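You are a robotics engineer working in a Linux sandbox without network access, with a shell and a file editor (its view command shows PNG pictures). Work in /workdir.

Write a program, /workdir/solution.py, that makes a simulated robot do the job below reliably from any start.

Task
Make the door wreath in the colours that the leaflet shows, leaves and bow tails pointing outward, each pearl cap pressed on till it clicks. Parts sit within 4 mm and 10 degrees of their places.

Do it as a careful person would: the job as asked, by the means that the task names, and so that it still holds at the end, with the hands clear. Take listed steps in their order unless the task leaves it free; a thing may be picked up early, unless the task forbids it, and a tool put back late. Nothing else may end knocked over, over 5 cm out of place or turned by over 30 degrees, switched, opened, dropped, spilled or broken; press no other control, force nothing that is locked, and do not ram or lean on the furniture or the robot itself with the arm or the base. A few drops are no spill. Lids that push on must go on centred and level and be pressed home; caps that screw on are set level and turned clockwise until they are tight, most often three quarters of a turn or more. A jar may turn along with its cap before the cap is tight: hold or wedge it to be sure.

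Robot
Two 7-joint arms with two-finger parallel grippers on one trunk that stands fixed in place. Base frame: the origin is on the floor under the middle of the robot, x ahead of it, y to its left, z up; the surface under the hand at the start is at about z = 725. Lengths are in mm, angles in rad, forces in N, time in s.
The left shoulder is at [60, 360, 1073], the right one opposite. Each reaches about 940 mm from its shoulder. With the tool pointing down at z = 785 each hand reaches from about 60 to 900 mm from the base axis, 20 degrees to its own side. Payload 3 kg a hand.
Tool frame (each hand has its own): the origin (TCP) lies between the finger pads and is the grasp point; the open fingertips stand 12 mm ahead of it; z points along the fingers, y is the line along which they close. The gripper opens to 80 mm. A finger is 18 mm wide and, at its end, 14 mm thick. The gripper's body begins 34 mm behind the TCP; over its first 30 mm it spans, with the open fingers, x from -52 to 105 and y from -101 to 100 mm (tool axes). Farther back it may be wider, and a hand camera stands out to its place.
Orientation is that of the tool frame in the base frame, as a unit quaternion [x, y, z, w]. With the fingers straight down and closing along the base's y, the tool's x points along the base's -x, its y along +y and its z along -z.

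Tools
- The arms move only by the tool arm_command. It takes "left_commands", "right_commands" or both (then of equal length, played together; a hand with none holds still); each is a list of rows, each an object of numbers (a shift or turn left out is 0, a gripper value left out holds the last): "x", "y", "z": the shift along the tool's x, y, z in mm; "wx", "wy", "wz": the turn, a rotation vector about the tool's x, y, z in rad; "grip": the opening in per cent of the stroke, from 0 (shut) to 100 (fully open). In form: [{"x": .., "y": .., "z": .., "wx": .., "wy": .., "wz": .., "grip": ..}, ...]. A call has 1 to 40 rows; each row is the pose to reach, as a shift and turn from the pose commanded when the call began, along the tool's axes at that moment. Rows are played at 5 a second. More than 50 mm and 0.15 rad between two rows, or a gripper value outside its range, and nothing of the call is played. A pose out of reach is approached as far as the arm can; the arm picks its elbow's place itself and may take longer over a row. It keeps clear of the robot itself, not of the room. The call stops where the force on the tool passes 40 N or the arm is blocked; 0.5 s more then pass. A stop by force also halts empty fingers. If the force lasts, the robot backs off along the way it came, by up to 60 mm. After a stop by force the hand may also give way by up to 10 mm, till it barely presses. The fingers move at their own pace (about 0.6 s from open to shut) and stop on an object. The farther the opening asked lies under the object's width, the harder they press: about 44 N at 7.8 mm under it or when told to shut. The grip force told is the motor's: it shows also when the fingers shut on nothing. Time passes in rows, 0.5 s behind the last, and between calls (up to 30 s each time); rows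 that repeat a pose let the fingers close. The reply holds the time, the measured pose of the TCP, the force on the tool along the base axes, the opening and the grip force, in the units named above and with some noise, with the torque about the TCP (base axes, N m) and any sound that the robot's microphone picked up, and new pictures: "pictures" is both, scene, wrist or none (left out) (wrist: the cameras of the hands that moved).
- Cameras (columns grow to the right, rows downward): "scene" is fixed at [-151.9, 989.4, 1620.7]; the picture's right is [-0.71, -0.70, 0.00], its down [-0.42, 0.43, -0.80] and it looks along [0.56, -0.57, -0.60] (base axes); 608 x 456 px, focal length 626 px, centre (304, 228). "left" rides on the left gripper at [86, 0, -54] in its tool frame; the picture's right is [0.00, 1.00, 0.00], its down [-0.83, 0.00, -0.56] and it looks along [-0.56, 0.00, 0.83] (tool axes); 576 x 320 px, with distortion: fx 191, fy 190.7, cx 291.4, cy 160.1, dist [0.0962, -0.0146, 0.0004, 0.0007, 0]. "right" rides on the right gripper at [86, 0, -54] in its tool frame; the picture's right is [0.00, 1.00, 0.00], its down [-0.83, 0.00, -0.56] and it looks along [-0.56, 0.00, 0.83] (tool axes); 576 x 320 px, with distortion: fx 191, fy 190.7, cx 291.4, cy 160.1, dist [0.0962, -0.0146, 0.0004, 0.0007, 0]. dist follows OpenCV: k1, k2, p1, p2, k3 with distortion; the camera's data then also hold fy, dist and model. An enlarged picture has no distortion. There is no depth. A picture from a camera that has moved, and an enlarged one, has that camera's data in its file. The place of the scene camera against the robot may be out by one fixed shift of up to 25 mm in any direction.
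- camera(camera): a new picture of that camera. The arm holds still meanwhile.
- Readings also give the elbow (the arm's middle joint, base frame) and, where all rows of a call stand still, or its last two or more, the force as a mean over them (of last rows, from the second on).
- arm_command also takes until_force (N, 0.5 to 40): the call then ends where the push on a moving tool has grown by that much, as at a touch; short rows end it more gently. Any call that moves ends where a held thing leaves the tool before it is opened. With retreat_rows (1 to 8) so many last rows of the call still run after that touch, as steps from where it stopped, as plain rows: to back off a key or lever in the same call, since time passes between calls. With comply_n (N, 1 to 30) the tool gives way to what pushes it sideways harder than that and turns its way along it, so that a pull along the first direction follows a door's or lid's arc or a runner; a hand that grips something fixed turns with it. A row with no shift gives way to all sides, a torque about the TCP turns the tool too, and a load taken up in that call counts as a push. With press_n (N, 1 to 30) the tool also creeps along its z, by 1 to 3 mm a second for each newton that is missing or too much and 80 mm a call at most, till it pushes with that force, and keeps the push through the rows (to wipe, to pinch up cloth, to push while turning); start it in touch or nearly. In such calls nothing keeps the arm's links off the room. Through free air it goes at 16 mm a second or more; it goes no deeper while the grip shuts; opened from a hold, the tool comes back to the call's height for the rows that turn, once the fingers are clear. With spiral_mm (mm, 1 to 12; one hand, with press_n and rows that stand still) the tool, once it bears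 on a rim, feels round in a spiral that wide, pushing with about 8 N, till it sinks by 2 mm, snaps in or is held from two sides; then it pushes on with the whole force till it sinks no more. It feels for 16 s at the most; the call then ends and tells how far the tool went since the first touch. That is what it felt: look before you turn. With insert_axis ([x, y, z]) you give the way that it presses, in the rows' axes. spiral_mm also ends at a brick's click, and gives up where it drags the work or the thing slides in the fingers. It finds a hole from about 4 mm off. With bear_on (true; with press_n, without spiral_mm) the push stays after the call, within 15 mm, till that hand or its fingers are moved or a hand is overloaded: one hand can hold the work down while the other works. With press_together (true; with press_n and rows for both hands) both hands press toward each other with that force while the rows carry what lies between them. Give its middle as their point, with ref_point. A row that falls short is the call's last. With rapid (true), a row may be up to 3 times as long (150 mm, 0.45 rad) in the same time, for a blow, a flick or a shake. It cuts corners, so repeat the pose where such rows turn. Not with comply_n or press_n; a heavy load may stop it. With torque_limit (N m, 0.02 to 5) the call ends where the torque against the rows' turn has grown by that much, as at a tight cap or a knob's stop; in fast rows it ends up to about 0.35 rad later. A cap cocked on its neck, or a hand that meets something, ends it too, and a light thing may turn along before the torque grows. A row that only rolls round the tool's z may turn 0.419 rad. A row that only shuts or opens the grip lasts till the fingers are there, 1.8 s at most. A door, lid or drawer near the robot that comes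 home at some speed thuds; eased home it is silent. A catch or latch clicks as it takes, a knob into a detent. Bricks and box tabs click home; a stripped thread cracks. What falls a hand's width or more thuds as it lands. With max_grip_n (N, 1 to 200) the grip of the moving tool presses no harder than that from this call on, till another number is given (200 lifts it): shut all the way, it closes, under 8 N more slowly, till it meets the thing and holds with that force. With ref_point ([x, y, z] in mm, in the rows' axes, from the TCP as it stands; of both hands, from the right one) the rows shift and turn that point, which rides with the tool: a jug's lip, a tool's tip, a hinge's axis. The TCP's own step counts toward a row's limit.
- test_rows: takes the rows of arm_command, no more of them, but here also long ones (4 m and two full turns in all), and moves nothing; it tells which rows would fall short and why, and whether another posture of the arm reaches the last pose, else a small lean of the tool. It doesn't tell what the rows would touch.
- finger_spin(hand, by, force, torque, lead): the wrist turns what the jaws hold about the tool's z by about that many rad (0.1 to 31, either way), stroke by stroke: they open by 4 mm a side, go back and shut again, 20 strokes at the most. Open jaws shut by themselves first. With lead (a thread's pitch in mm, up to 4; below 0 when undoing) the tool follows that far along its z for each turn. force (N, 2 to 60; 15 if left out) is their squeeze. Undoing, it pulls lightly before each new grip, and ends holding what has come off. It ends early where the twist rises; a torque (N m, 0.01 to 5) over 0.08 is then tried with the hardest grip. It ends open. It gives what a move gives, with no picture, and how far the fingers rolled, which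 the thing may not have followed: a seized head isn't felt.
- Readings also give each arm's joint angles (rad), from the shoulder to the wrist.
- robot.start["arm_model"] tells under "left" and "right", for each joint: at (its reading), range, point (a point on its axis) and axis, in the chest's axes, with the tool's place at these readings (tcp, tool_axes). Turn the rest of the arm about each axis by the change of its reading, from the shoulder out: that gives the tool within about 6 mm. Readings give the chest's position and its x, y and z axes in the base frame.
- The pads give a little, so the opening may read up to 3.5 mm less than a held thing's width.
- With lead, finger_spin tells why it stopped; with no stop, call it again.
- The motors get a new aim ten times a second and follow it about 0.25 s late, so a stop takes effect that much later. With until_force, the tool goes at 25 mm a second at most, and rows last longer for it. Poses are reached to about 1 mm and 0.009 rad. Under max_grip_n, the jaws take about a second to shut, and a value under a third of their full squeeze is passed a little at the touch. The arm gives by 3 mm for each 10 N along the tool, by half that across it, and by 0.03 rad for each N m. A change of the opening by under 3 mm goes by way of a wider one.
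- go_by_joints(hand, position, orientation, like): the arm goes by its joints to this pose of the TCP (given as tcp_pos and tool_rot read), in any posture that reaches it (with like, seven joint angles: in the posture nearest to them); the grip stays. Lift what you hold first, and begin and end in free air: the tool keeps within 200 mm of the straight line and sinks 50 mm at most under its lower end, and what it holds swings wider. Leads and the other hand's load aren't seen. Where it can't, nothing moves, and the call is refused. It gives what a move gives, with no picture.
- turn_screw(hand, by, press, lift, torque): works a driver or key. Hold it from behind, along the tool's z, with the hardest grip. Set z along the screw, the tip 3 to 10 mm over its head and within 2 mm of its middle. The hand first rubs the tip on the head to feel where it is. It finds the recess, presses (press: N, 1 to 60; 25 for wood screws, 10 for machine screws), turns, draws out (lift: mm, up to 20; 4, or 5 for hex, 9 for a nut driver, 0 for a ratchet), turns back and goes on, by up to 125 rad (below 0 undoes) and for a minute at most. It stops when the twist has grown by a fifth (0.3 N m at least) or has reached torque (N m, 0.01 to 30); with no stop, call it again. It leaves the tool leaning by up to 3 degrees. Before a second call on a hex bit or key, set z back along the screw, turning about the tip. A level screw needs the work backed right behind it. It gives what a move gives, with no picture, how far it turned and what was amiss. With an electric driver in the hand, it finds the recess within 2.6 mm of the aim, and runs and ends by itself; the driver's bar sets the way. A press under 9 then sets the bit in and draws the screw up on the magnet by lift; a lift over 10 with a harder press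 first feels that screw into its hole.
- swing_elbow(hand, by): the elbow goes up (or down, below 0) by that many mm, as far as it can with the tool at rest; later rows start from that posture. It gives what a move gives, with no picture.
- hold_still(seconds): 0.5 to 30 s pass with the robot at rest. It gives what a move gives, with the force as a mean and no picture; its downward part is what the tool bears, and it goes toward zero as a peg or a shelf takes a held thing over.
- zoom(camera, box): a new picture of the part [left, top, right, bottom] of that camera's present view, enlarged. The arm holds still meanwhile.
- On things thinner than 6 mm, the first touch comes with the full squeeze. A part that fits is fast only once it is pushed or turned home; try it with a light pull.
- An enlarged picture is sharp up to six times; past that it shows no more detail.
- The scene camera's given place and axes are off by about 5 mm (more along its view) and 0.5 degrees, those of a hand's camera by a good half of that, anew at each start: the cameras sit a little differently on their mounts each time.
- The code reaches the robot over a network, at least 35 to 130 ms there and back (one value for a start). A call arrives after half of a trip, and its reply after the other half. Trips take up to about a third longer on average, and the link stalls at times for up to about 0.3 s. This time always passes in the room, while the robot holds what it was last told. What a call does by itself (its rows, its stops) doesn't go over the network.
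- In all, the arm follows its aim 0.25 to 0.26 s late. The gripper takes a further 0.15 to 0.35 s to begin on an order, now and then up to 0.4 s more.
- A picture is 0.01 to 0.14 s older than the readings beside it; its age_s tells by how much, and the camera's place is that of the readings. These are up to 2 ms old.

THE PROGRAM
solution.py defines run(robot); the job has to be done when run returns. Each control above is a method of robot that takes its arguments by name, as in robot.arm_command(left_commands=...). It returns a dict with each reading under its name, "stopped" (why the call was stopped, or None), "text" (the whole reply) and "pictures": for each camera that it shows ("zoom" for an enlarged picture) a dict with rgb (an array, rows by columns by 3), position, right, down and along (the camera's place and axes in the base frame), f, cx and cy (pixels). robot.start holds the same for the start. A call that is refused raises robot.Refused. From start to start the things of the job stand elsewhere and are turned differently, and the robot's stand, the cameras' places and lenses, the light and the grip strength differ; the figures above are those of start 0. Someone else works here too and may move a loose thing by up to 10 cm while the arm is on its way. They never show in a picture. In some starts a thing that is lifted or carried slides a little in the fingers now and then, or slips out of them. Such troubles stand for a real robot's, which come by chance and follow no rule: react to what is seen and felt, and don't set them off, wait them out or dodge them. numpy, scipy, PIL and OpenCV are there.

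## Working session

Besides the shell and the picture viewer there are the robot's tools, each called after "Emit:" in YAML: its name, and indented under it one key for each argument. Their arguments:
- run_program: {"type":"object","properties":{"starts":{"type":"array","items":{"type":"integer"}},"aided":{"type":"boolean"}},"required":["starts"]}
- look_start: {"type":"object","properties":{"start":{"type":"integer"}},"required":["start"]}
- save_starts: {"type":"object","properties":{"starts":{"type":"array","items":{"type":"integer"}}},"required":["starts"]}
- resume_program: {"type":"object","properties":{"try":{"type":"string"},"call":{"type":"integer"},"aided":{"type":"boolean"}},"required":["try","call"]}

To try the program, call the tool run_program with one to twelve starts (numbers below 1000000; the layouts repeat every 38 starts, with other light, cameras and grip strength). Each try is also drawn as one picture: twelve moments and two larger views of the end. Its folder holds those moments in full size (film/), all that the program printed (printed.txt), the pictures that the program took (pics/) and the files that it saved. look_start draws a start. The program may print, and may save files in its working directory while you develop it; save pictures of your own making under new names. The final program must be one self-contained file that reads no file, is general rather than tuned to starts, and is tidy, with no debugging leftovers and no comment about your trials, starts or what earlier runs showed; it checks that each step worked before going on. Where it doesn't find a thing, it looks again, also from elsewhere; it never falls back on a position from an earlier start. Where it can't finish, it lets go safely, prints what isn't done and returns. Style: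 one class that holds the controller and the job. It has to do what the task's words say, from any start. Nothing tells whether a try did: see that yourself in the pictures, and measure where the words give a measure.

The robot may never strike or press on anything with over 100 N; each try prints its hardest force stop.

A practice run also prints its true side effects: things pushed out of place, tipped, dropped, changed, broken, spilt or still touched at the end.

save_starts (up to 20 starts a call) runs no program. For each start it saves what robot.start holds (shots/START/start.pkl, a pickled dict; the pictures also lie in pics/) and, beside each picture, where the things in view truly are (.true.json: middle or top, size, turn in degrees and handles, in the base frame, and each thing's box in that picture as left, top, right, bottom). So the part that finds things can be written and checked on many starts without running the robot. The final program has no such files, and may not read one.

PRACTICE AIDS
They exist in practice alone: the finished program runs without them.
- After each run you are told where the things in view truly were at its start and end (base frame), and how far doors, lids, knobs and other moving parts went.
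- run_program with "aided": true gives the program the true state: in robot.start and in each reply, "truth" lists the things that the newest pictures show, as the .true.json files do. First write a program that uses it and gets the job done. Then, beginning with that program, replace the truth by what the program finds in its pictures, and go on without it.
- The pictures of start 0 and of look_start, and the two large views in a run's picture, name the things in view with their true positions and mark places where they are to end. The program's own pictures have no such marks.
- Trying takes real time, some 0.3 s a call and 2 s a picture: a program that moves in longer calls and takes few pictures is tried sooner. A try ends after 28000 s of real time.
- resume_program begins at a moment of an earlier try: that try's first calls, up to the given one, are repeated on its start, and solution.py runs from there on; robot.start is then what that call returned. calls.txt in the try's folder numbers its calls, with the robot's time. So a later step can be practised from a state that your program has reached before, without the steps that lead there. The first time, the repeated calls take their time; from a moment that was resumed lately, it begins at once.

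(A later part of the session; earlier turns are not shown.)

View /workdir/dev/m1.png

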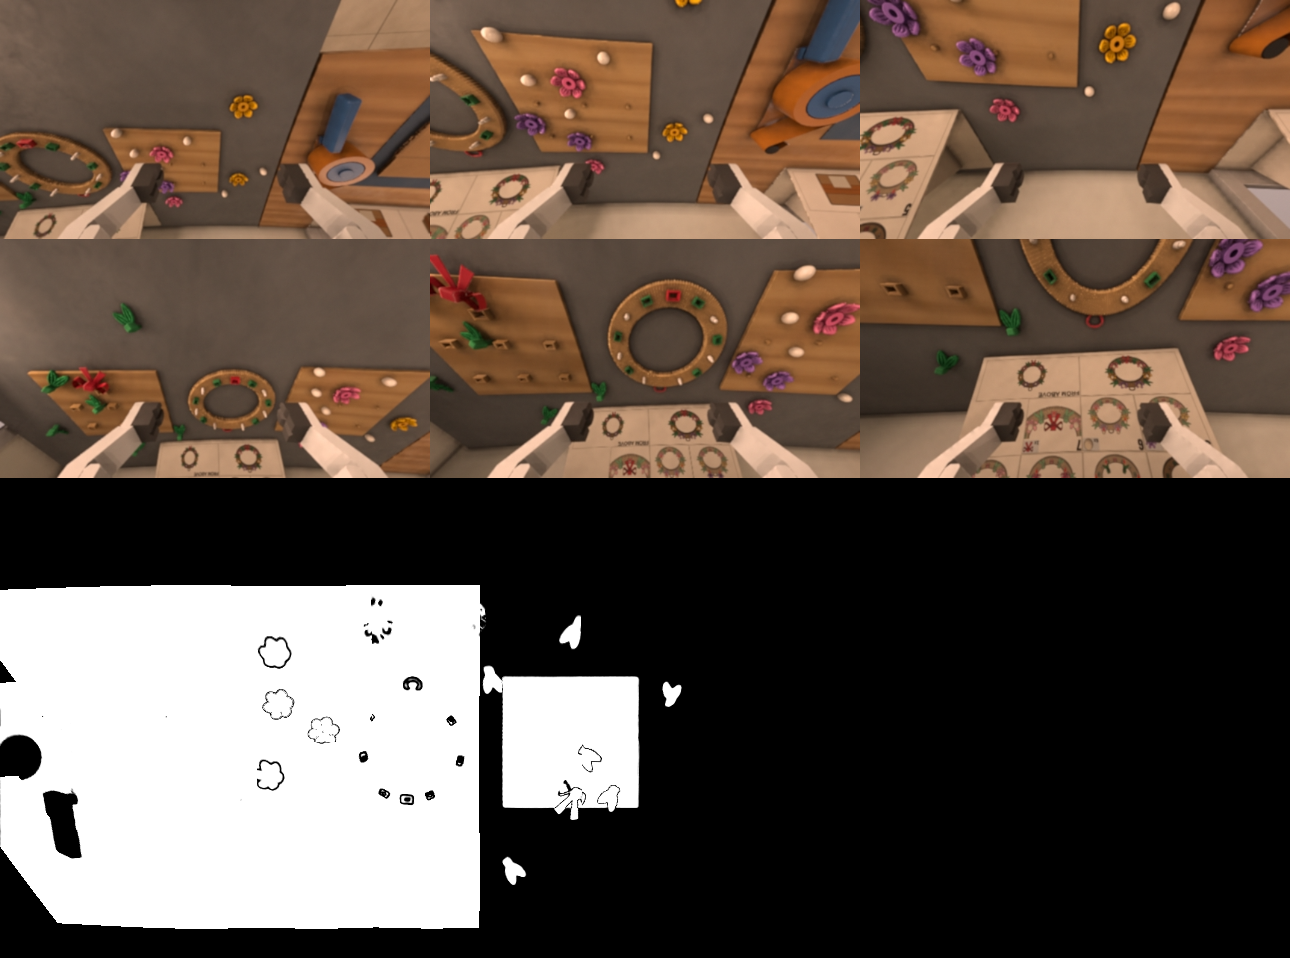

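```bash
cd /workdir; ls; ls dev dev/src; wc -l dev/src/*; cat dev/src/a_head.py dev/src/a_init.py
```

```text
dev
pics
runs
shots
solution.py
start0
dev:
build.py
col.py
collect.py
e1.py
e2.py
e3.py
ed.py
fit0.py
fitbow.py
fitleaf.py
fitpearl.py
he13.npy
he13left.npy
he13right.npy
kin0.py
lay.py
lib0.py
lib1.py
m1.png
m2.png
meas.py
meas2.py
mock.py
mont.py
off.py
ov.py
ringba.py
ringba2.py
ringba3.py
sm.py
sol010.py
src
src_012
src_013
src_014
src_015
src_017
stat.py
t1.py
t_22.py
t_22b.py
t_22c.py
t_30.py
t_bow.py
t_cnt.py
t_floor.py
t_held.py
t_held2.py
t_hit.py
t_hover.py
t_leaf.py
t_lf.py
t_map.py
t_mem.py
t_part.py
t_pearl.py
t_plan.py
t_ref.py
t_rel.py
t_roll.py
tr.sh
trace.py
why.py

dev/src:
a_head.py
a_init.py
b_motion.py
c_vision.py
d_plan.py
e_job.py
  262 dev/src/a_head.py
   21 dev/src/a_init.py
  316 dev/src/b_motion.py
  380 dev/src/c_vision.py
  195 dev/src/d_plan.py
  458 dev/src/e_job.py
 1632 total
"""Assembles the door wreath that the leaflet shows.

The hand cameras survey the table and are calibrated on the ring. Each part is then located by
fitting its outline in close-up pictures, gripped, measured again in the hand, set into its place
under a force limit and checked. A part that no hand can take straight to its place is first put
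down the right way up where both hands reach it.

Lengths are in mm, angles in degrees unless said otherwise, and poses are 4 x 4 matrices.
"""
from contextlib import suppress
from functools import cache
from types import SimpleNamespace as Record

import cv2
import numpy as np
from scipy import ndimage
from scipy.spatial import ConvexHull, cKDTree
from scipy.spatial.transform import Rotation

HANDS = {"left": 1, "right": -1}
TABLE = 725.0
BOARD = 8.0
CELL = 2.0
PLAY = 12.0
STANDOFF = 45.0
HOVER = 35.0
WRIST = 207.0
MAP_X = np.arange(220.0, 1180.0, CELL)
MAP_Y = np.arange(-760.0, 960.0, CELL)


def shift(x=0.0, y=0.0, z=0.0):
    """The pose for a shift; arrays give a stack of poses."""
    steps = np.stack(np.broadcast_arrays(x, y, z), -1)
    pose = np.tile(np.eye(4), steps.shape[:-1] + (1, 1))
    pose[..., :3, 3] = steps
    return pose


def turn(axes, *degrees):
    """The pose for some turns about named axes; arrays give a stack of poses."""
    angles = np.stack(np.broadcast_arrays(*degrees), -1)
    pose = np.tile(np.eye(4), (angles.size // len(axes), 1, 1))
    pose[:, :3, :3] = Rotation.from_euler(axes, angles.reshape(-1, len(axes)), degrees=True).as_matrix()
    return pose.reshape(angles.shape[:-1] + (4, 4))


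def twist(step):
    """The pose for a shift and a rotation vector (rad)."""
    pose = shift(*step[:3])
    pose[:3, :3] = Rotation.from_rotvec(step[3:]).as_matrix()
    return pose


def offset(start, end):
    """The shift and rotation vector (rad) from one pose to another, in the axes of the first."""
    step = np.linalg.inv(start) @ end
    return np.r_[step[:3, 3], Rotation.from_matrix(step[:3, :3]).as_rotvec()]


def place(pose, points):
    """Carries points by a pose or by a stack of poses."""
    return points @ np.swapaxes(pose[..., :3, :3], -1, -2) + pose[..., None, :3, 3]


def tilt(pose):
    """The angle between a pose's z and the vertical."""
    return np.degrees(np.arccos(np.minimum(np.abs(pose[..., 2, 2]), 1.0)))


def grid(*ranges):
    """All combinations of some values, one to a row."""
    return np.stack(np.meshgrid(*ranges), -1).reshape(-1, len(ranges)).astype(float)


def block(width, depth, bottom, top):
    return grid([-width / 2, width / 2], [-depth / 2, depth / 2], [bottom, top])


def rounded(points, radius):
    """The convex body that surrounds the points at a distance."""
    ways = grid([-1, 0, 1], [-1, 0, 1], [-1, 0, 1])
    ways = ways / np.maximum(np.linalg.norm(ways, axis=1, keepdims=True), 1.0)
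    cloud = (points[:, None] + radius * ways).reshape(-1, 3)
    return cloud[ConvexHull(cloud).vertices]


def lathe(*profile, sides=20):
    angles = np.arange(sides) * 2 * np.pi / sides
    return np.array([(r * np.cos(a), r * np.sin(a), z) for r, z in profile for a in angles])


def blade(length, stations, widths, thickness, cup=0.0, bend=0.0):
    """A leaf or petal along y: a pad with round edges."""
    points = []
    for station, width in zip(stations, widths):
        inset = thickness / 2
        along = min(station * length, length - inset)
        sag = cup * width ** 2 / 64 + bend * station ** 2
        points += [(side * max(width - inset, 0.1), along, sag) for side in (-1, 1)]
    return rounded(np.array(points), thickness / 2)


def tab(width, depth):
    return np.r_[block(width, depth, -9.6, 1), block(width - 2.6, depth - 2.6, -12, -11)]


def filled(pieces, step=2.0):
    """Points all over and inside some convex pieces."""
    points = list(pieces)
    for piece in pieces:
        cloud = grid(*[np.arange(low + 0.3, high, step) for low, high in zip(piece.min(0), piece.max(0))])
        faces = ConvexHull(piece).equations
        points.append(cloud[(cloud @ faces[:, :3].T + faces[:, 3]).max(1) < 0])
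    return np.concatenate(points)


def spread_out(points, count):
    """Some of the points, as far from each other as can be."""
    chosen = [0]
    while len(chosen) < count:
        chosen.append(np.linalg.norm(points[:, None] - points[chosen], axis=2).min(1).argmax())
    return points[chosen]


def shape(pieces, middle, hollow=(), marks=(), **figures):
    """A part: convex pieces with z up and y outward as it sits on the wreath, and the figures for handling it.

    marks: other outlines on it. rests: poses that it can be put down in, best first. seat: its height on the wreath.
    droop: how far it sags there. entry: how far over its seat it meets its socket or peg.
    sides: how many turns about z leave it the same. force: the grip. sway: how far it may turn in the fingers,
    about the tool's x and y.
    """
    solid = spread_out(np.concatenate(pieces), 60)
    corners = np.concatenate([solid, *hollow])
    pieces = pieces + list(hollow)
    points = filled(pieces)
    return Record(pieces=pieces, corners=corners, solid=np.arange(len(corners)) < len(solid), points=points,
                  tree=cKDTree(points), middle=np.array(middle, float), marks=list(marks),
                  radius=np.linalg.norm(corners - middle, axis=1).max(), **figures)


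def grasps(form, azimuths, width, height, sideways, depths, slack=2.0):
    """Tool poses in a part's frame that grip it across its faces at some height and touch it nowhere else.

    Depths (best first) tell how far the fingertips reach past that height; slack is what may stand out of the faces.
    """
    pitches = np.r_[-180:-80:10, -80:80:5, 80:180:10]
    azimuth, pitch, side, rank = grid(azimuths, pitches, sideways, range(len(depths))).T
    poses = shift(z=height) @ turn("ZY", azimuth, pitch) @ DOWN @ shift(side, 0, np.take(depths, rank.astype(int)) - 12)
    points = filled(form.pieces, min(slack + 1, 2))
    wide = {way: points[np.abs(points @ turn("z", way)[:3, 1]) > width / 2 + slack] for way in azimuths}
    seen = (place(np.linalg.inv(pose), wide[way]) for pose, way in zip(poses, azimuth))
    free = np.array([not ((np.abs(rest[:, 0]) < 10.2) & (rest[:, 2] < 13.2)).any() for rest in seen])
    costs = (side / 6) ** 2 + 0.15 * rank ** 2
    return Record(poses=poses[free], widths=np.full(free.sum(), width), costs=costs[free], height=height)


def leaf_shape():
    leaf = blade(38.1, (0, 0.15, 0.35, 0.55, 0.75, 0.9, 1), (2.7, 6.1, 8.4, 8.5, 6.9, 4.6, 2.2), 5.4)
    blades = [place(shift(2 * side, 5, 2.5) @ turn("ZX", -19.6 * side, 5.7), leaf) for side in (-1, 1)]
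    form = shape([rounded(block(8.2, 8.1, 3, 15.2), 3), tab(10.2, 6.2)] + blades, (0, 13, 5),
                 rests=turn("x", [-22.6, -15, -8, 0]), seat=25.4, droop=7, entry=12.0, sides=1, force=40,
                 sway=(1, 6))
    form.grasps = grasps(form, range(0, 360, 90), 14.2, 9.1, (-11, -9, -6, -3, 0, 3, 6, 9, 11), (5.5, 3, 0.5), 0.1)
    return form


def bow_shape():
    tail = [(-0.8, 7), (8.8, 7), (24.3, 39.9), (11.9, 46.1)]
    loop = [(9, 0.5), (22, 11.3), (25.6, 13.4), (28.7, 11.3), (30.1, 7.8), (30.9, 2.5)]
    tails = [np.array([(side * x, y, z) for x, y in tail for z in (0.9, 1.7)]) for side in (-1, 1)]
    loops = [np.array([(side * x, k * y, z) for x, y in loop for k in (-1, 1) for z in (0.7, 13)]) for side in (-1, 1)]
    form = shape([rounded(block(12.6, 10.7, 2.6, 15.0), 2.6), tab(14, 8)] + tails, (0, 6, 5), loops,
                 rests=turn("x", [0]), seat=25.8, droop=3, entry=12.0, sides=1, force=40, sway=(1, 6))
    form.grasps = grasps(form, (0, 180), 15.9, 8.8, range(-6, 7, 3), (4, 1.5, -1))
    return form


def blossom_shape():
    petal = blade(21.6, (0, 0.25, 0.45, 0.62, 0.78, 0.92, 1), (2.9, 8, 9.7, 9, 7.3, 4.3, 2), 4.7, -2.4, -3.3)
    petals = [place(turn("z", 60 * k) @ shift(0, 10, 1.1) @ turn("x", 45.7), petal) for k in range(6)]
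    form = shape([lathe((11.4, 0), (11.4, 9.9))] + [np.maximum(points, [-99, -99, 0]) for points in petals], (0, 0, 8),
                 rests=turn("x", [0]), seat=13.8, droop=0, entry=17.7, sides=6, force=20, sway=(4, 6))
    form.grasps = grasps(form, range(30, 390, 60), 51.5, 14, [0], (9, 6))
    return form


def pearl_shape():
    profile = (7.5, 0), (8.5, 2), (9.3, 4.5), (9.3, 7), (8.9, 10), (8.1, 13), (6.8, 15), (4.9, 16.6), (2, 18)
    marks = [(lathe((7.5, 0)), "face"), (lathe((4.1, -0.2)), "hole")]
    form = shape([lathe(*profile, sides=24)], (0, 0, 8), marks=marks,
                 rests=turn("y", [0, -80]), seat=24.9, droop=0, entry=6.6, sides=6, force=40, sway=(1, 0))
    form.grasps = grasps(form, range(0, 360, 30), 18.4, 7.5, (-4, 0, 4), (1.5, 4.5, -2))
    return form


def gripper_shape():
    """Points on the shut gripper, the way each goes as it opens, and how far each has to stay over things."""
    tip = np.r_[grid(np.linspace(-9, 9, 5), np.linspace(0, 14.5, 4), [11.6]),
                grid([-9, 9], np.linspace(0, 16, 4), [6, 0, -8]), grid([-10.5, 0, 10.5], [19, 27], [-22])]
    body = np.r_[grid([-21, 0, 21], np.linspace(-100, 100, 17), [-34]),
                 grid([-23, 23], np.linspace(-100, 100, 11), [-60, -95]),
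                 grid([-30, -41, -52], [-20, -7, 7, 20], [-41]), grid([-52], [-20, 0, 20], [-60, -80]),
                 [(x, y, z) for x, z in ((90, -46), (100, -57), (110, -69), (72, -58), (92, -84), (50, -78))
                  for y in (-14, 0, 14)],
                 lathe((48, -107), (55, -170), sides=10), grid([-20, 20], [-90], [-107, -135])]
    counts = len(tip), len(tip), len(body)
    return Record(points=np.r_[tip, tip * [1, -1, 1], body], margins=np.repeat([1.0, 1.0, 6.0], counts),
                  travel=np.repeat([[0, 0.5, 0], [0, -0.5, 0], [0, 0, 0]], counts, 0))


def finger_pieces(opening):
    half = opening / 2
    pad = grid([-9.5, 9.5], [half - 0.5, half + 16.5], [-7, 12])
    stem = np.r_[grid([-9.5, 9.5], [half + 2, half + 17], [-7]), grid([-11, 11], [half + 4, half + 28], [-23, -34])]
    return [pad, stem, pad * [1, -1, 1], stem * [1, -1, 1], block(44, 200, -45, -34)]


def fitting(step):
    """The pose on the ring of a socket or peg, counted from the bow's socket, with y outward."""
    return turn("z", step * 360 / 14) @ shift(0, 100, 0)


def holder(kind, step):
    """The socket or the length of peg that takes a part, as (convex piece, colour) in the ring's frame."""
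    piece, colour = HOLDERS[kind]
    return place(fitting(step), piece), colour


def moved(pose, bodies):
    return [(place(pose, piece), colour) for piece, colour in bodies]


def loose_part(colour, point, cloud, likeness):
    """A part that seems to lie at a point; its pose is known only once it has been looked at closely."""
    return Record(colour=colour, form=FORMS[colour], point=point, cloud=cloud, likeness=likeness, pose=None, moves=0)


DOWN = turn("y", 180)
MOUNT = shift(86.3, 0, -54.4) @ turn("YZ", -34.22, 90)
GRIPPER = gripper_shape()
GROUND = np.stack(np.meshgrid(MAP_X, MAP_Y, [TABLE], indexing="ij"), -1)[:, :, 0]
LEAFLET = Record(width=420.0, length=310.0, lean=30.0, depth=166.0)
HANGER = place(shift(0, -132), block(34, 30, 0, 14))
SOCKETS = (1, -1, 3, -3, 5, -5)
PEGS = (2, -2, 4, -4, 6, -6)
HUES = {"green": (95, 175, 0.28), "purple": (243, 305, 0.2), "pink": (315, 347.5, 0.26), "red": (348, 364, 0.36),
        "yellow": (32, 60, 0.72), "wood": (18, 50, 0.28)}
KINDS = {"green": "leaf", "red": "bow", "white": "pearl", "pink": "blossom", "yellow": "blossom", "purple": "blossom"}
LOOKS = [*KINDS, "face", "hole"]
REVERSAL = {"white": 0.5, "face": 1.0, "hole": 1.0}
HOLDERS = {"leaf": (block(16.3, 12.5, 14, 25.3), "green"), "bow": (block(21, 15, 14, 25.5), "red"),
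           "blossom": (lathe((4.1, 14), (4.1, 24.5), (3.6, 25), sides=12), "white"),
           "pearl": (lathe((3, 24), (3, 30.7), (2.2, 31.5), sides=12), "white")}
STEPS = {"leaf": SOCKETS, "blossom": PEGS, "pearl": PEGS, "bow": (0,)}
BARE_RING = [holder(kind, step) for kind in STEPS for step in STEPS[kind]]
FITTINGS = filled([piece for piece, _ in BARE_RING] + [HANGER])
SHAPES = {"leaf": leaf_shape(), "bow": bow_shape(), "blossom": blossom_shape(), "pearl": pearl_shape()}
FORMS = {colour: SHAPES[kind] for colour, kind in KINDS.items()}
LEANS = [(pitch, 0) for pitch in (0, -25, -55, 25, 90, -110, -165, 145)]
LEANS += [(pitch, side * roll) for pitch, roll in ((-15, 35), (20, 60), (20, 90), (0, 135)) for side in (-1, 1)]


class WreathMaker:
    """The robot's controller and the job."""

    def __init__(self, robot):
        self.robot = robot
        self.readings = dict(robot.start)
        self.snapped = False
        self.aims = {hand: self.tool(hand) for hand in HANDS}
        self.parked = dict.fromkeys(HANDS, False)
        self.held = None
        self.mount_errors = {hand: np.zeros(6) for hand in HANDS}
        self.white_balance = {}
        self.surveys, self.overviews, self.layers = 0, [], {}
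        self.ring = self.leaflet = self.wall = None
        self.map_is_fresh = self.calibrated = self.ring_measured = self.checked = False
        self.loose, self.places, self.setbacks = [], [], []
        self.tabletop = np.zeros(GROUND.shape[:2], bool)
        self.boards = self.surroundings = self.heights = np.maximum(self.backdrop_heights(0), TABLE + 110)
```

```bash
cd /workdir; cat dev/src/b_motion.py
```

```text
    # ---- moving the arms ----

    def call(self, name, **arguments):
        """Calls a control, keeps its readings and reacts to what it heard or felt."""
        reply = getattr(self.robot, name)(**arguments)
        self.readings.update(reply)
        sounds = " ".join(line for line in reply["text"].splitlines() if line.startswith("heard"))
        self.snapped = (self.snapped or "snap" in sounds) and "pop" not in sounds
        if "pop" in sounds:
            self.doubt_pearls()
        if self.held and (self.opening(self.held.hand) < self.held.width / 2 or "left the tool" in reply["text"]):
            self.lose_hold()
        return reply

    def lose_hold(self):
        """Gives up a part that has slipped; if the fingers still have it by some edge, it is kept to be put back."""
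        held, self.held, self.map_is_fresh = self.held, None, False
        self.aims[held.hand] = self.tool(held.hand)
        self.call("hold_still", seconds=1.0)
        if self.opening(held.hand) > 1.5:
            held.width = self.opening(held.hand)
            self.held = held
        else:
            self.set_opening(held.hand, held.width)
        self.slide(held.hand, shift(z=STANDOFF) @ self.aims[held.hand], step=8)
        raise RuntimeError("it slipped in the fingers")

    def tool(self, hand):
        pose = shift(*self.readings[hand + "_tcp_pos"])
        pose[:3, :3] = Rotation.from_quat(self.readings[hand + "_tool_rot"]).as_matrix()
        return pose

    def joints(self, hand):
        return np.array(self.readings[hand + "_joint angles"], float)

    def opening(self, hand):
        return self.readings[hand + "_grip_width"]

    def shoulder(self, hand):
        return np.add(self.robot.start["chest position"], self.robot.start["arm_model"][hand]["point"][0])

    def arm_frames(self, hand, joints):
        """The tool poses, joint axes and joint points for a stack of joint angles."""
        model = self.robot.start["arm_model"][hand]
        rotation = np.tile(np.eye(3), (len(joints), 1, 1))
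        origin = np.tile(np.array(self.robot.start["chest position"], float), (len(joints), 1))
        axes, points = [], []
        for axis, point, angle in zip(model["axis"], model["point"], (joints - model["at"]).T):
            axis = axis / np.linalg.norm(axis)
            cross, angle = np.cross(np.eye(3), axis), angle[:, None, None]
            axes.append(rotation @ axis)
            points.append(rotation @ point + origin)
            rotation = rotation @ (np.eye(3) + np.sin(angle) * cross + (1 - np.cos(angle)) * (cross @ cross))
            origin = points[-1] - rotation @ point
        poses = np.tile(np.eye(4), (len(joints), 1, 1))
        poses[:, :3, :3] = rotation @ np.transpose(model["tool_axes"])
        poses[:, :3, 3] = rotation @ model["tcp"] + origin
        return poses, np.stack(axes, 1), np.stack(points, 1)

    def solve_arm(self, hand, poses, seed=None):
        """Joint angles for a stack of tool poses, and the strain of each posture (infinite if out of reach)."""
        if not len(poses):
            return np.zeros((0, 7)), np.zeros(0)
        low, high = np.transpose(self.robot.start["arm_model"][hand]["range"]) + [[0.08], [-0.08]]
        low[3] = 0.52
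        if seed is None:
            wrist = poses[:, :3, 3] - WRIST * poses[:, :3, 2] - self.shoulder(hand)
            heading = np.arctan2(wrist[:, 1], wrist[:, 0])
            azimuth = np.arctan2(-poses[:, 0, 1] - poses[:, 1, 0], poses[:, 1, 1] - poses[:, 0, 0])
            middle = (low[6] + high[6]) / 2
            joints = np.tile([0, 0.4, 0, 2, 0, 0.9, 0], (len(poses), 1))
            joints[:, 0] = -HANDS[hand] * heading
            joints[:, 6] = (HANDS[hand] * (azimuth - heading) - middle + np.pi) % (2 * np.pi) - np.pi + middle
        else:
            joints = np.broadcast_to(seed, (len(poses), 7))
        for iteration in range(36):
            joints = np.clip(joints, low, high)
            reached, axes, points = self.arm_frames(hand, joints)
            spin = Rotation.from_matrix(poses[:, :3, :3] @ reached[:, :3, :3].transpose(0, 2, 1)).as_rotvec()
            error = np.c_[(poses - reached)[:, :3, 3] / 300, spin]
            miss = np.linalg.norm(error, axis=1)
            if miss.max() < 1e-4 and (seed is not None or iteration > 12):
                break
            jacobian = np.concatenate([np.cross(axes, reached[:, None, :3, 3] - points) / 300, axes], 2)
            damping = (0.2 * miss ** 2 + 1e-4)[:, None, None] * np.eye(6)
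            inverse = jacobian @ np.linalg.inv(jacobian.transpose(0, 2, 1) @ jacobian + damping)
            relief = np.maximum(low + 0.4 - joints, 0) - np.maximum(joints - high + 0.4, 0)
            relief[:, 2:4] = joints[:, 2:4] * [-0.3, 0]
            relief *= iteration < 20 and seed is None
            error -= np.einsum("nji,nj->ni", jacobian, relief)
            step = np.einsum("nij,nj->ni", inverse, error) + relief
            joints = joints + step / np.maximum(1, np.abs(step).max(1, keepdims=True) / 0.4)
        room = np.minimum(joints - low, high - joints)
        strain = 4 * (np.maximum(0.45 - room, 0) ** 2).sum(1) + 0.2 * joints[:, 2] ** 2 + 0.05 * joints[:, 4] ** 2
        return joints, np.where((miss < 1e-3) & (self.arm_room(reached, axes, points) > 8), strain, np.inf)

    def arm_room(self, poses, axes, points):
        """How far elbow, forearm and wrist stay from the walls, the leaflet and the things on the table."""
        ends = [points[:, joint] + side * 60 * axes[:, joint] for joint in (3, 5) for side in (-1, 1)]
        balls = np.stack(ends + [points[:, 2], poses[:, :3, 3] - WRIST * poses[:, :3, 2]], 1)
        room = [balls[..., 2] - TABLE - 35, -place(np.linalg.inv(self.wall_pose()), balls)[..., 0]]
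        if self.leaflet is not None:
            room.append(LEAFLET.depth - place(np.linalg.inv(self.leaflet), balls)[..., 0])
            seen = place(np.linalg.inv(self.leaflet @ turn("y", LEAFLET.lean)), balls)
            beyond = [-seen[..., 0], np.abs(seen[..., 1]) - LEAFLET.width / 2, seen[..., 2] - LEAFLET.length]
            room.append(np.linalg.norm(np.maximum(beyond, 0), axis=0))
        return np.min(room, (0, 2)) - 65

    def wall_pose(self):
        """The wall at the table's right end, with x into it; until it is found, the nearest that it could be."""
        return shift(0, -500) @ turn("z", -90) if self.wall is None else self.wall

    @staticmethod
    def cells(points):
        """The index of points in the maps of the table."""
        rows = np.clip(np.rint((points[..., 0] - MAP_X[0]) / CELL), 0, len(MAP_X) - 1)
        columns = np.clip(np.rint((points[..., 1] - MAP_Y[0]) / CELL), 0, len(MAP_Y) - 1)
        return rows.astype(int), columns.astype(int)

    def clearance(self, poses, openings, heights):
        """How far the gripper stays over a height map, for a stack of tool poses."""
        points = place(poses, GRIPPER.points + np.multiply.outer(openings, GRIPPER.travel))
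        return (points[..., 2] - heights[self.cells(points)] - GRIPPER.margins).min(-1)

    def holds(self, hand):
        return self.held is not None and self.held.hand == hand

    def room_at(self, hand, joints):
        """For a stack of postures: where the tool is, the room round the gripper and its load, and round the arm."""
        poses, axes, points = self.arm_frames(hand, joints)
        room = self.clearance(poses, self.opening(hand), self.heights)
        if self.holds(hand):
            load = place(poses @ self.held.pose, self.held.part.form.corners)
            room = np.minimum(room, (load[..., 2] - self.heights[self.cells(load)]).min(1))
        return Record(spots=poses[:, :3, 3], gripper=room, arm=self.arm_room(poses, axes, points))

    def leg_risk(self, hand, start, end, ends):
        """How much a joint move eats into the margins round things; these shrink toward the ends of a whole way.

        In a wide turn with the elbow folded, the arm may sink by 50 mm to get round itself.
        """
        change = np.abs(end - start).max()
        steps = np.linspace(0, 1, int(change / 0.025) + 8)[:, None]
        room = self.room_at(hand, start + steps * (end - start))
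        away = np.linalg.norm(room.spots[:, None] - ends.spots, axis=2)
        needed = np.minimum(ends.gripper - 1 + 0.15 * away, 15).min(1)
        bulge = np.linalg.norm(room.spots - room.spots[0] - steps * (room.spots[-1] - room.spots[0]), axis=1).max()
        sinking = change > 1.5 and max(start[3], end[3]) > 2.6 and room.gripper.min() < 50
        return max((needed - room.gripper).max(), 2 * (min(*ends.arm, 8) - 4 - room.arm.min()), (bulge - 140) / 10,
                   float(sinking))

    def ways_out(self, hand, joints):
        """A few postures that are higher up and more in the open than a given one."""
        pose = self.arm_frames(hand, joints[None])[0][0]
        inward = (self.shoulder(hand) + [450, 0, 0] - pose[:3, 3])[:2]
        span = max(np.linalg.norm(inward), 1.0)
        raised = [shift(*(inward * far / span), high) @ pose
                  for far, high in ((span / 4, 25), (15, 70), (90, 70), (40, 160))]
        return list(self.solve_arm(hand, np.array(raised + [pose @ shift(z=-70)]), joints)[0])

    def swing(self, hand, pose, joints):
        """One joint move; a short one that is refused is made along a straight line instead."""
        try:
            stopped = self.call("go_by_joints", hand=hand, position=pose[:3, 3].tolist(), like=joints.tolist(),
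                                orientation=Rotation.from_matrix(pose[:3, :3]).as_quat().tolist())["stopped"]
        except self.robot.Refused:
            if np.abs(joints - self.joints(hand)).max() > 0.5:
                raise
            self.slide(hand, pose, step=10, until_force=10)
            stopped = np.linalg.norm(offset(self.tool(hand), pose)[:3]) > 4 and "it fell short"
        self.aims[hand] = self.tool(hand) if stopped else pose
        if stopped:
            raise RuntimeError(f"the {hand} arm was stopped: {stopped}")

    def route(self, hand, end, detour=False):
        """The postures to pass on the simplest clear way to another, or on the least tight one; and its risk."""
        start = self.joints(hand)
        middle = np.r_[(start[0] + end[0]) / 2, 0, 0, 2.3, 0, 0.85, (start[6] + end[6]) / 2]
        stations = [start, end, middle] + self.ways_out(hand, start) + self.ways_out(hand, end)
        ends = self.room_at(hand, np.array([start, end]))
        risk = cache(lambda a, b: self.leg_risk(hand, stations[a], stations[b], ends))
        ways = [[0, *out, *via, *back, 1] for via in ([], [2])[detour:]
                for out in ([], [3], [4], [5], [6], [7]) for back in ([], [8], [9], [10], [11], [12])]
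        best = np.inf, []
        for way in sorted(ways, key=len):
            if all(risk(*leg) < best[0] for leg in zip(way, way[1:])):
                best = max(risk(*leg) for leg in zip(way, way[1:])), way
            if best[0] == 0:
                break
        return [stations[index] for index in best[1][1:-1]], best[0]

    def travel(self, hand, pose, joints=None, alone=True):
        """Takes the tool to a pose by a clear way, the other arm being parked first."""
        for other in HANDS:
            if alone and other != hand and not self.parked[other]:
                self.park(other)
        self.parked[hand] = False
        joints = self.solve_arm(hand, pose[None], joints)[0][0]
        for detour in (False, True):
            stations, risk = self.route(hand, joints, detour)
            if risk > 6:
                raise RuntimeError(f"no clear way for the {hand} arm")
            try:
                for posture in stations:
                    self.swing(hand, self.arm_frames(hand, posture[None])[0][0], posture)
                return self.swing(hand, pose, joints)
            except self.robot.Refused:
                if detour:
                    raise

    def park(self, hand):
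        self.travel(hand, shift(390, 80 + 400 * HANDS[hand], 1170) @ DOWN, alone=False)
        self.parked[hand] = True

    def slide(self, hand, pose, step=5.0, ease=1, **options):
        """Moves the tool along a short straight line, slowing down if eased; tells how far from the end it stopped."""
        way = offset(self.aims[hand], pose)
        count = int(np.clip(np.ceil(ease * max(np.linalg.norm(way[:3]) / step, np.linalg.norm(way[3:]) / 0.1)), 1, 38))
        shares = 1 - np.maximum(1 - np.arange(1, count + 3) / count, 0) ** ease
        rows = [dict(zip(("x", "y", "z", "wx", "wy", "wz"), (way * share).tolist())) for share in shares]
        stopped = self.call("arm_command", **{hand + "_commands": rows}, **options)["stopped"]
        self.aims[hand] = self.tool(hand) if stopped else pose
        return np.linalg.norm(offset(self.aims[hand], pose)[:3])

    def push(self, hand, force, **options):
        """Presses straight down with a force, then takes the load off."""
        down = (-self.tool(hand)[2, :3]).tolist()
        self.call("arm_command", **{hand + "_commands": [{}] * 10}, press_n=force, insert_axis=down, **options)
        self.aims[hand] = self.tool(hand)
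        self.settle()
        load = np.array(self.readings[hand + "_contact_force"])
        if load[2] > 3:
            self.slide(hand, shift(*(load * [0.15, 0.15, 0.43])) @ self.aims[hand])
        self.aims[hand] = self.tool(hand)

    def set_opening(self, hand, opening, **options):
        """Moves the fingers; tells why they were stopped, if they were."""
        rows = [{"grip": float(np.clip(opening / 0.8, 0, 100))}] * 3
        return self.call("arm_command", **{hand + "_commands": rows}, **options)["stopped"]

    # ---- pictures ----

    def camera_pose(self, view):
        return view.mount @ twist(self.mount_errors[view.hand])

    def project(self, view, points):
        """Pixels and camera coordinates of points."""
        seen = place(np.linalg.inv(self.camera_pose(view)), points)
        flat = seen[..., :2] / np.maximum(seen[..., 2:], 1.0)
        if view.lens is not None:
            squared = np.minimum((flat ** 2).sum(-1, keepdims=True), 4.0)
            flat = flat * (1 + view.lens[0] * squared + view.lens[1] * squared ** 2)
        return flat * view.focus + view.centre, seen

    def make_view(self, hand, picture):
        tool = self.tool(hand)
        mount = tool @ MOUNT
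        mount[:3, :3] = Rotation.from_matrix(np.transpose([picture[k] for k in ("right", "down", "along")])).as_matrix()
        mount[:3, 3] = tool[:3, 3] + mount[:3, :3] @ MOUNT[:3, :3].T @ MOUNT[:3, 3]
        view = Record(hand=hand, rgb=np.asarray(picture["rgb"])[..., :3], mount=mount, tool=tool, scores={},
                      opening=self.opening(hand), lens=picture.get("dist"),
                      focus=np.array([picture["f"], picture.get("fy", picture["f"])]),
                      centre=np.array([picture["cx"], picture["cy"]]) - 0.5)
        view.hidden = self.cover(view, self.held_bodies() if self.holds(hand) else [])
        return view

    def settle(self):
        self.call("hold_still", seconds=0.5)

    def wide_view(self, hand):
        self.settle()
        return self.make_view(hand, self.call("camera", camera=hand)["pictures"][hand])

    def close_view(self, hand, point, radius):
        """An enlarged picture of what lies within a radius of a point."""
        self.settle()
        wide = self.make_view(hand, self.robot.start["pictures"][hand])
        wide.mount = self.tool(hand) @ MOUNT
        size = np.array(wide.rgb.shape[1::-1], float)
        centre, seen = self.project(wide, point[None])
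        stretch = np.linalg.norm(seen) / seen[0, 2] ** 2
        half = size / 2 * np.clip(radius * wide.focus[0] * stretch / (size[1] / 2), 1 / 6, 1)
        centre = np.clip(centre[0], half, size - half)
        reply = self.call("zoom", camera=hand, box=np.r_[centre - half, centre + half].tolist())
        return self.make_view(hand, reply["pictures"]["zoom"])

    def viewpoints(self, hand, point, distances):
        """Reachable, clear tool poses from which the camera sees a point past the fingers."""
        outward = point - self.shoulder(hand)
        heading = np.degrees(np.arctan2(outward[1], outward[0]))
        eye = MOUNT[:3, 3]
        lean, roll, angle, distance = grid((-20, 0, 15, 30), range(0, 360, 30), np.radians([8, 24, 40]), distances).T
        poses = shift(*point) @ turn("ZYZ", heading, -lean, roll) @ DOWN
        poses = poses @ shift(distance * np.sin(angle), 0, -distance * np.cos(angle)) @ shift(*-eye)
        poses = poses[self.clearance(poses, 80, self.heights) > 20]
        joints, strain = self.solve_arm(hand, poses)
        rays = point - place(poses, eye[None])[:, 0]
        good = strain < 1.0
        return Record(poses=poses[good], joints=joints[good], strain=strain[good],
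                      rays=rays[good] / np.linalg.norm(rays[good], axis=1, keepdims=True))

    def look(self, hand, point, radius, distances, earlier=(), along=(0, 0, -1)):
        """A close view of a point, taken along a direction but unlike some earlier views and not into the light."""
        spots = self.viewpoints(hand, point, distances)
        costs = spots.strain + 0.1 * np.abs(spots.joints - self.joints(hand)).max(1) + spots.poses[:, 2, 3] / 500
        costs += np.maximum(-spots.rays[:, 1], 0) - 2 * spots.rays @ along
        for view in earlier:
            costs += 8 * np.maximum(spots.rays @ view.ray - 0.72, 0) + 0.2 * spots.poses[:, :3, 0] @ view.tool[:3, 0]
        for index in np.argsort(costs)[:8]:
            if self.route(hand, spots.joints[index])[1] == 0:
                with suppress(self.robot.Refused):
                    self.travel(hand, spots.poses[index], spots.joints[index])
                    view = self.close_view(hand, point, radius)
                    view.ray = spots.rays[index]
                    return view
        raise RuntimeError(f"the {hand} camera can't get a view of {point.round()}")
```

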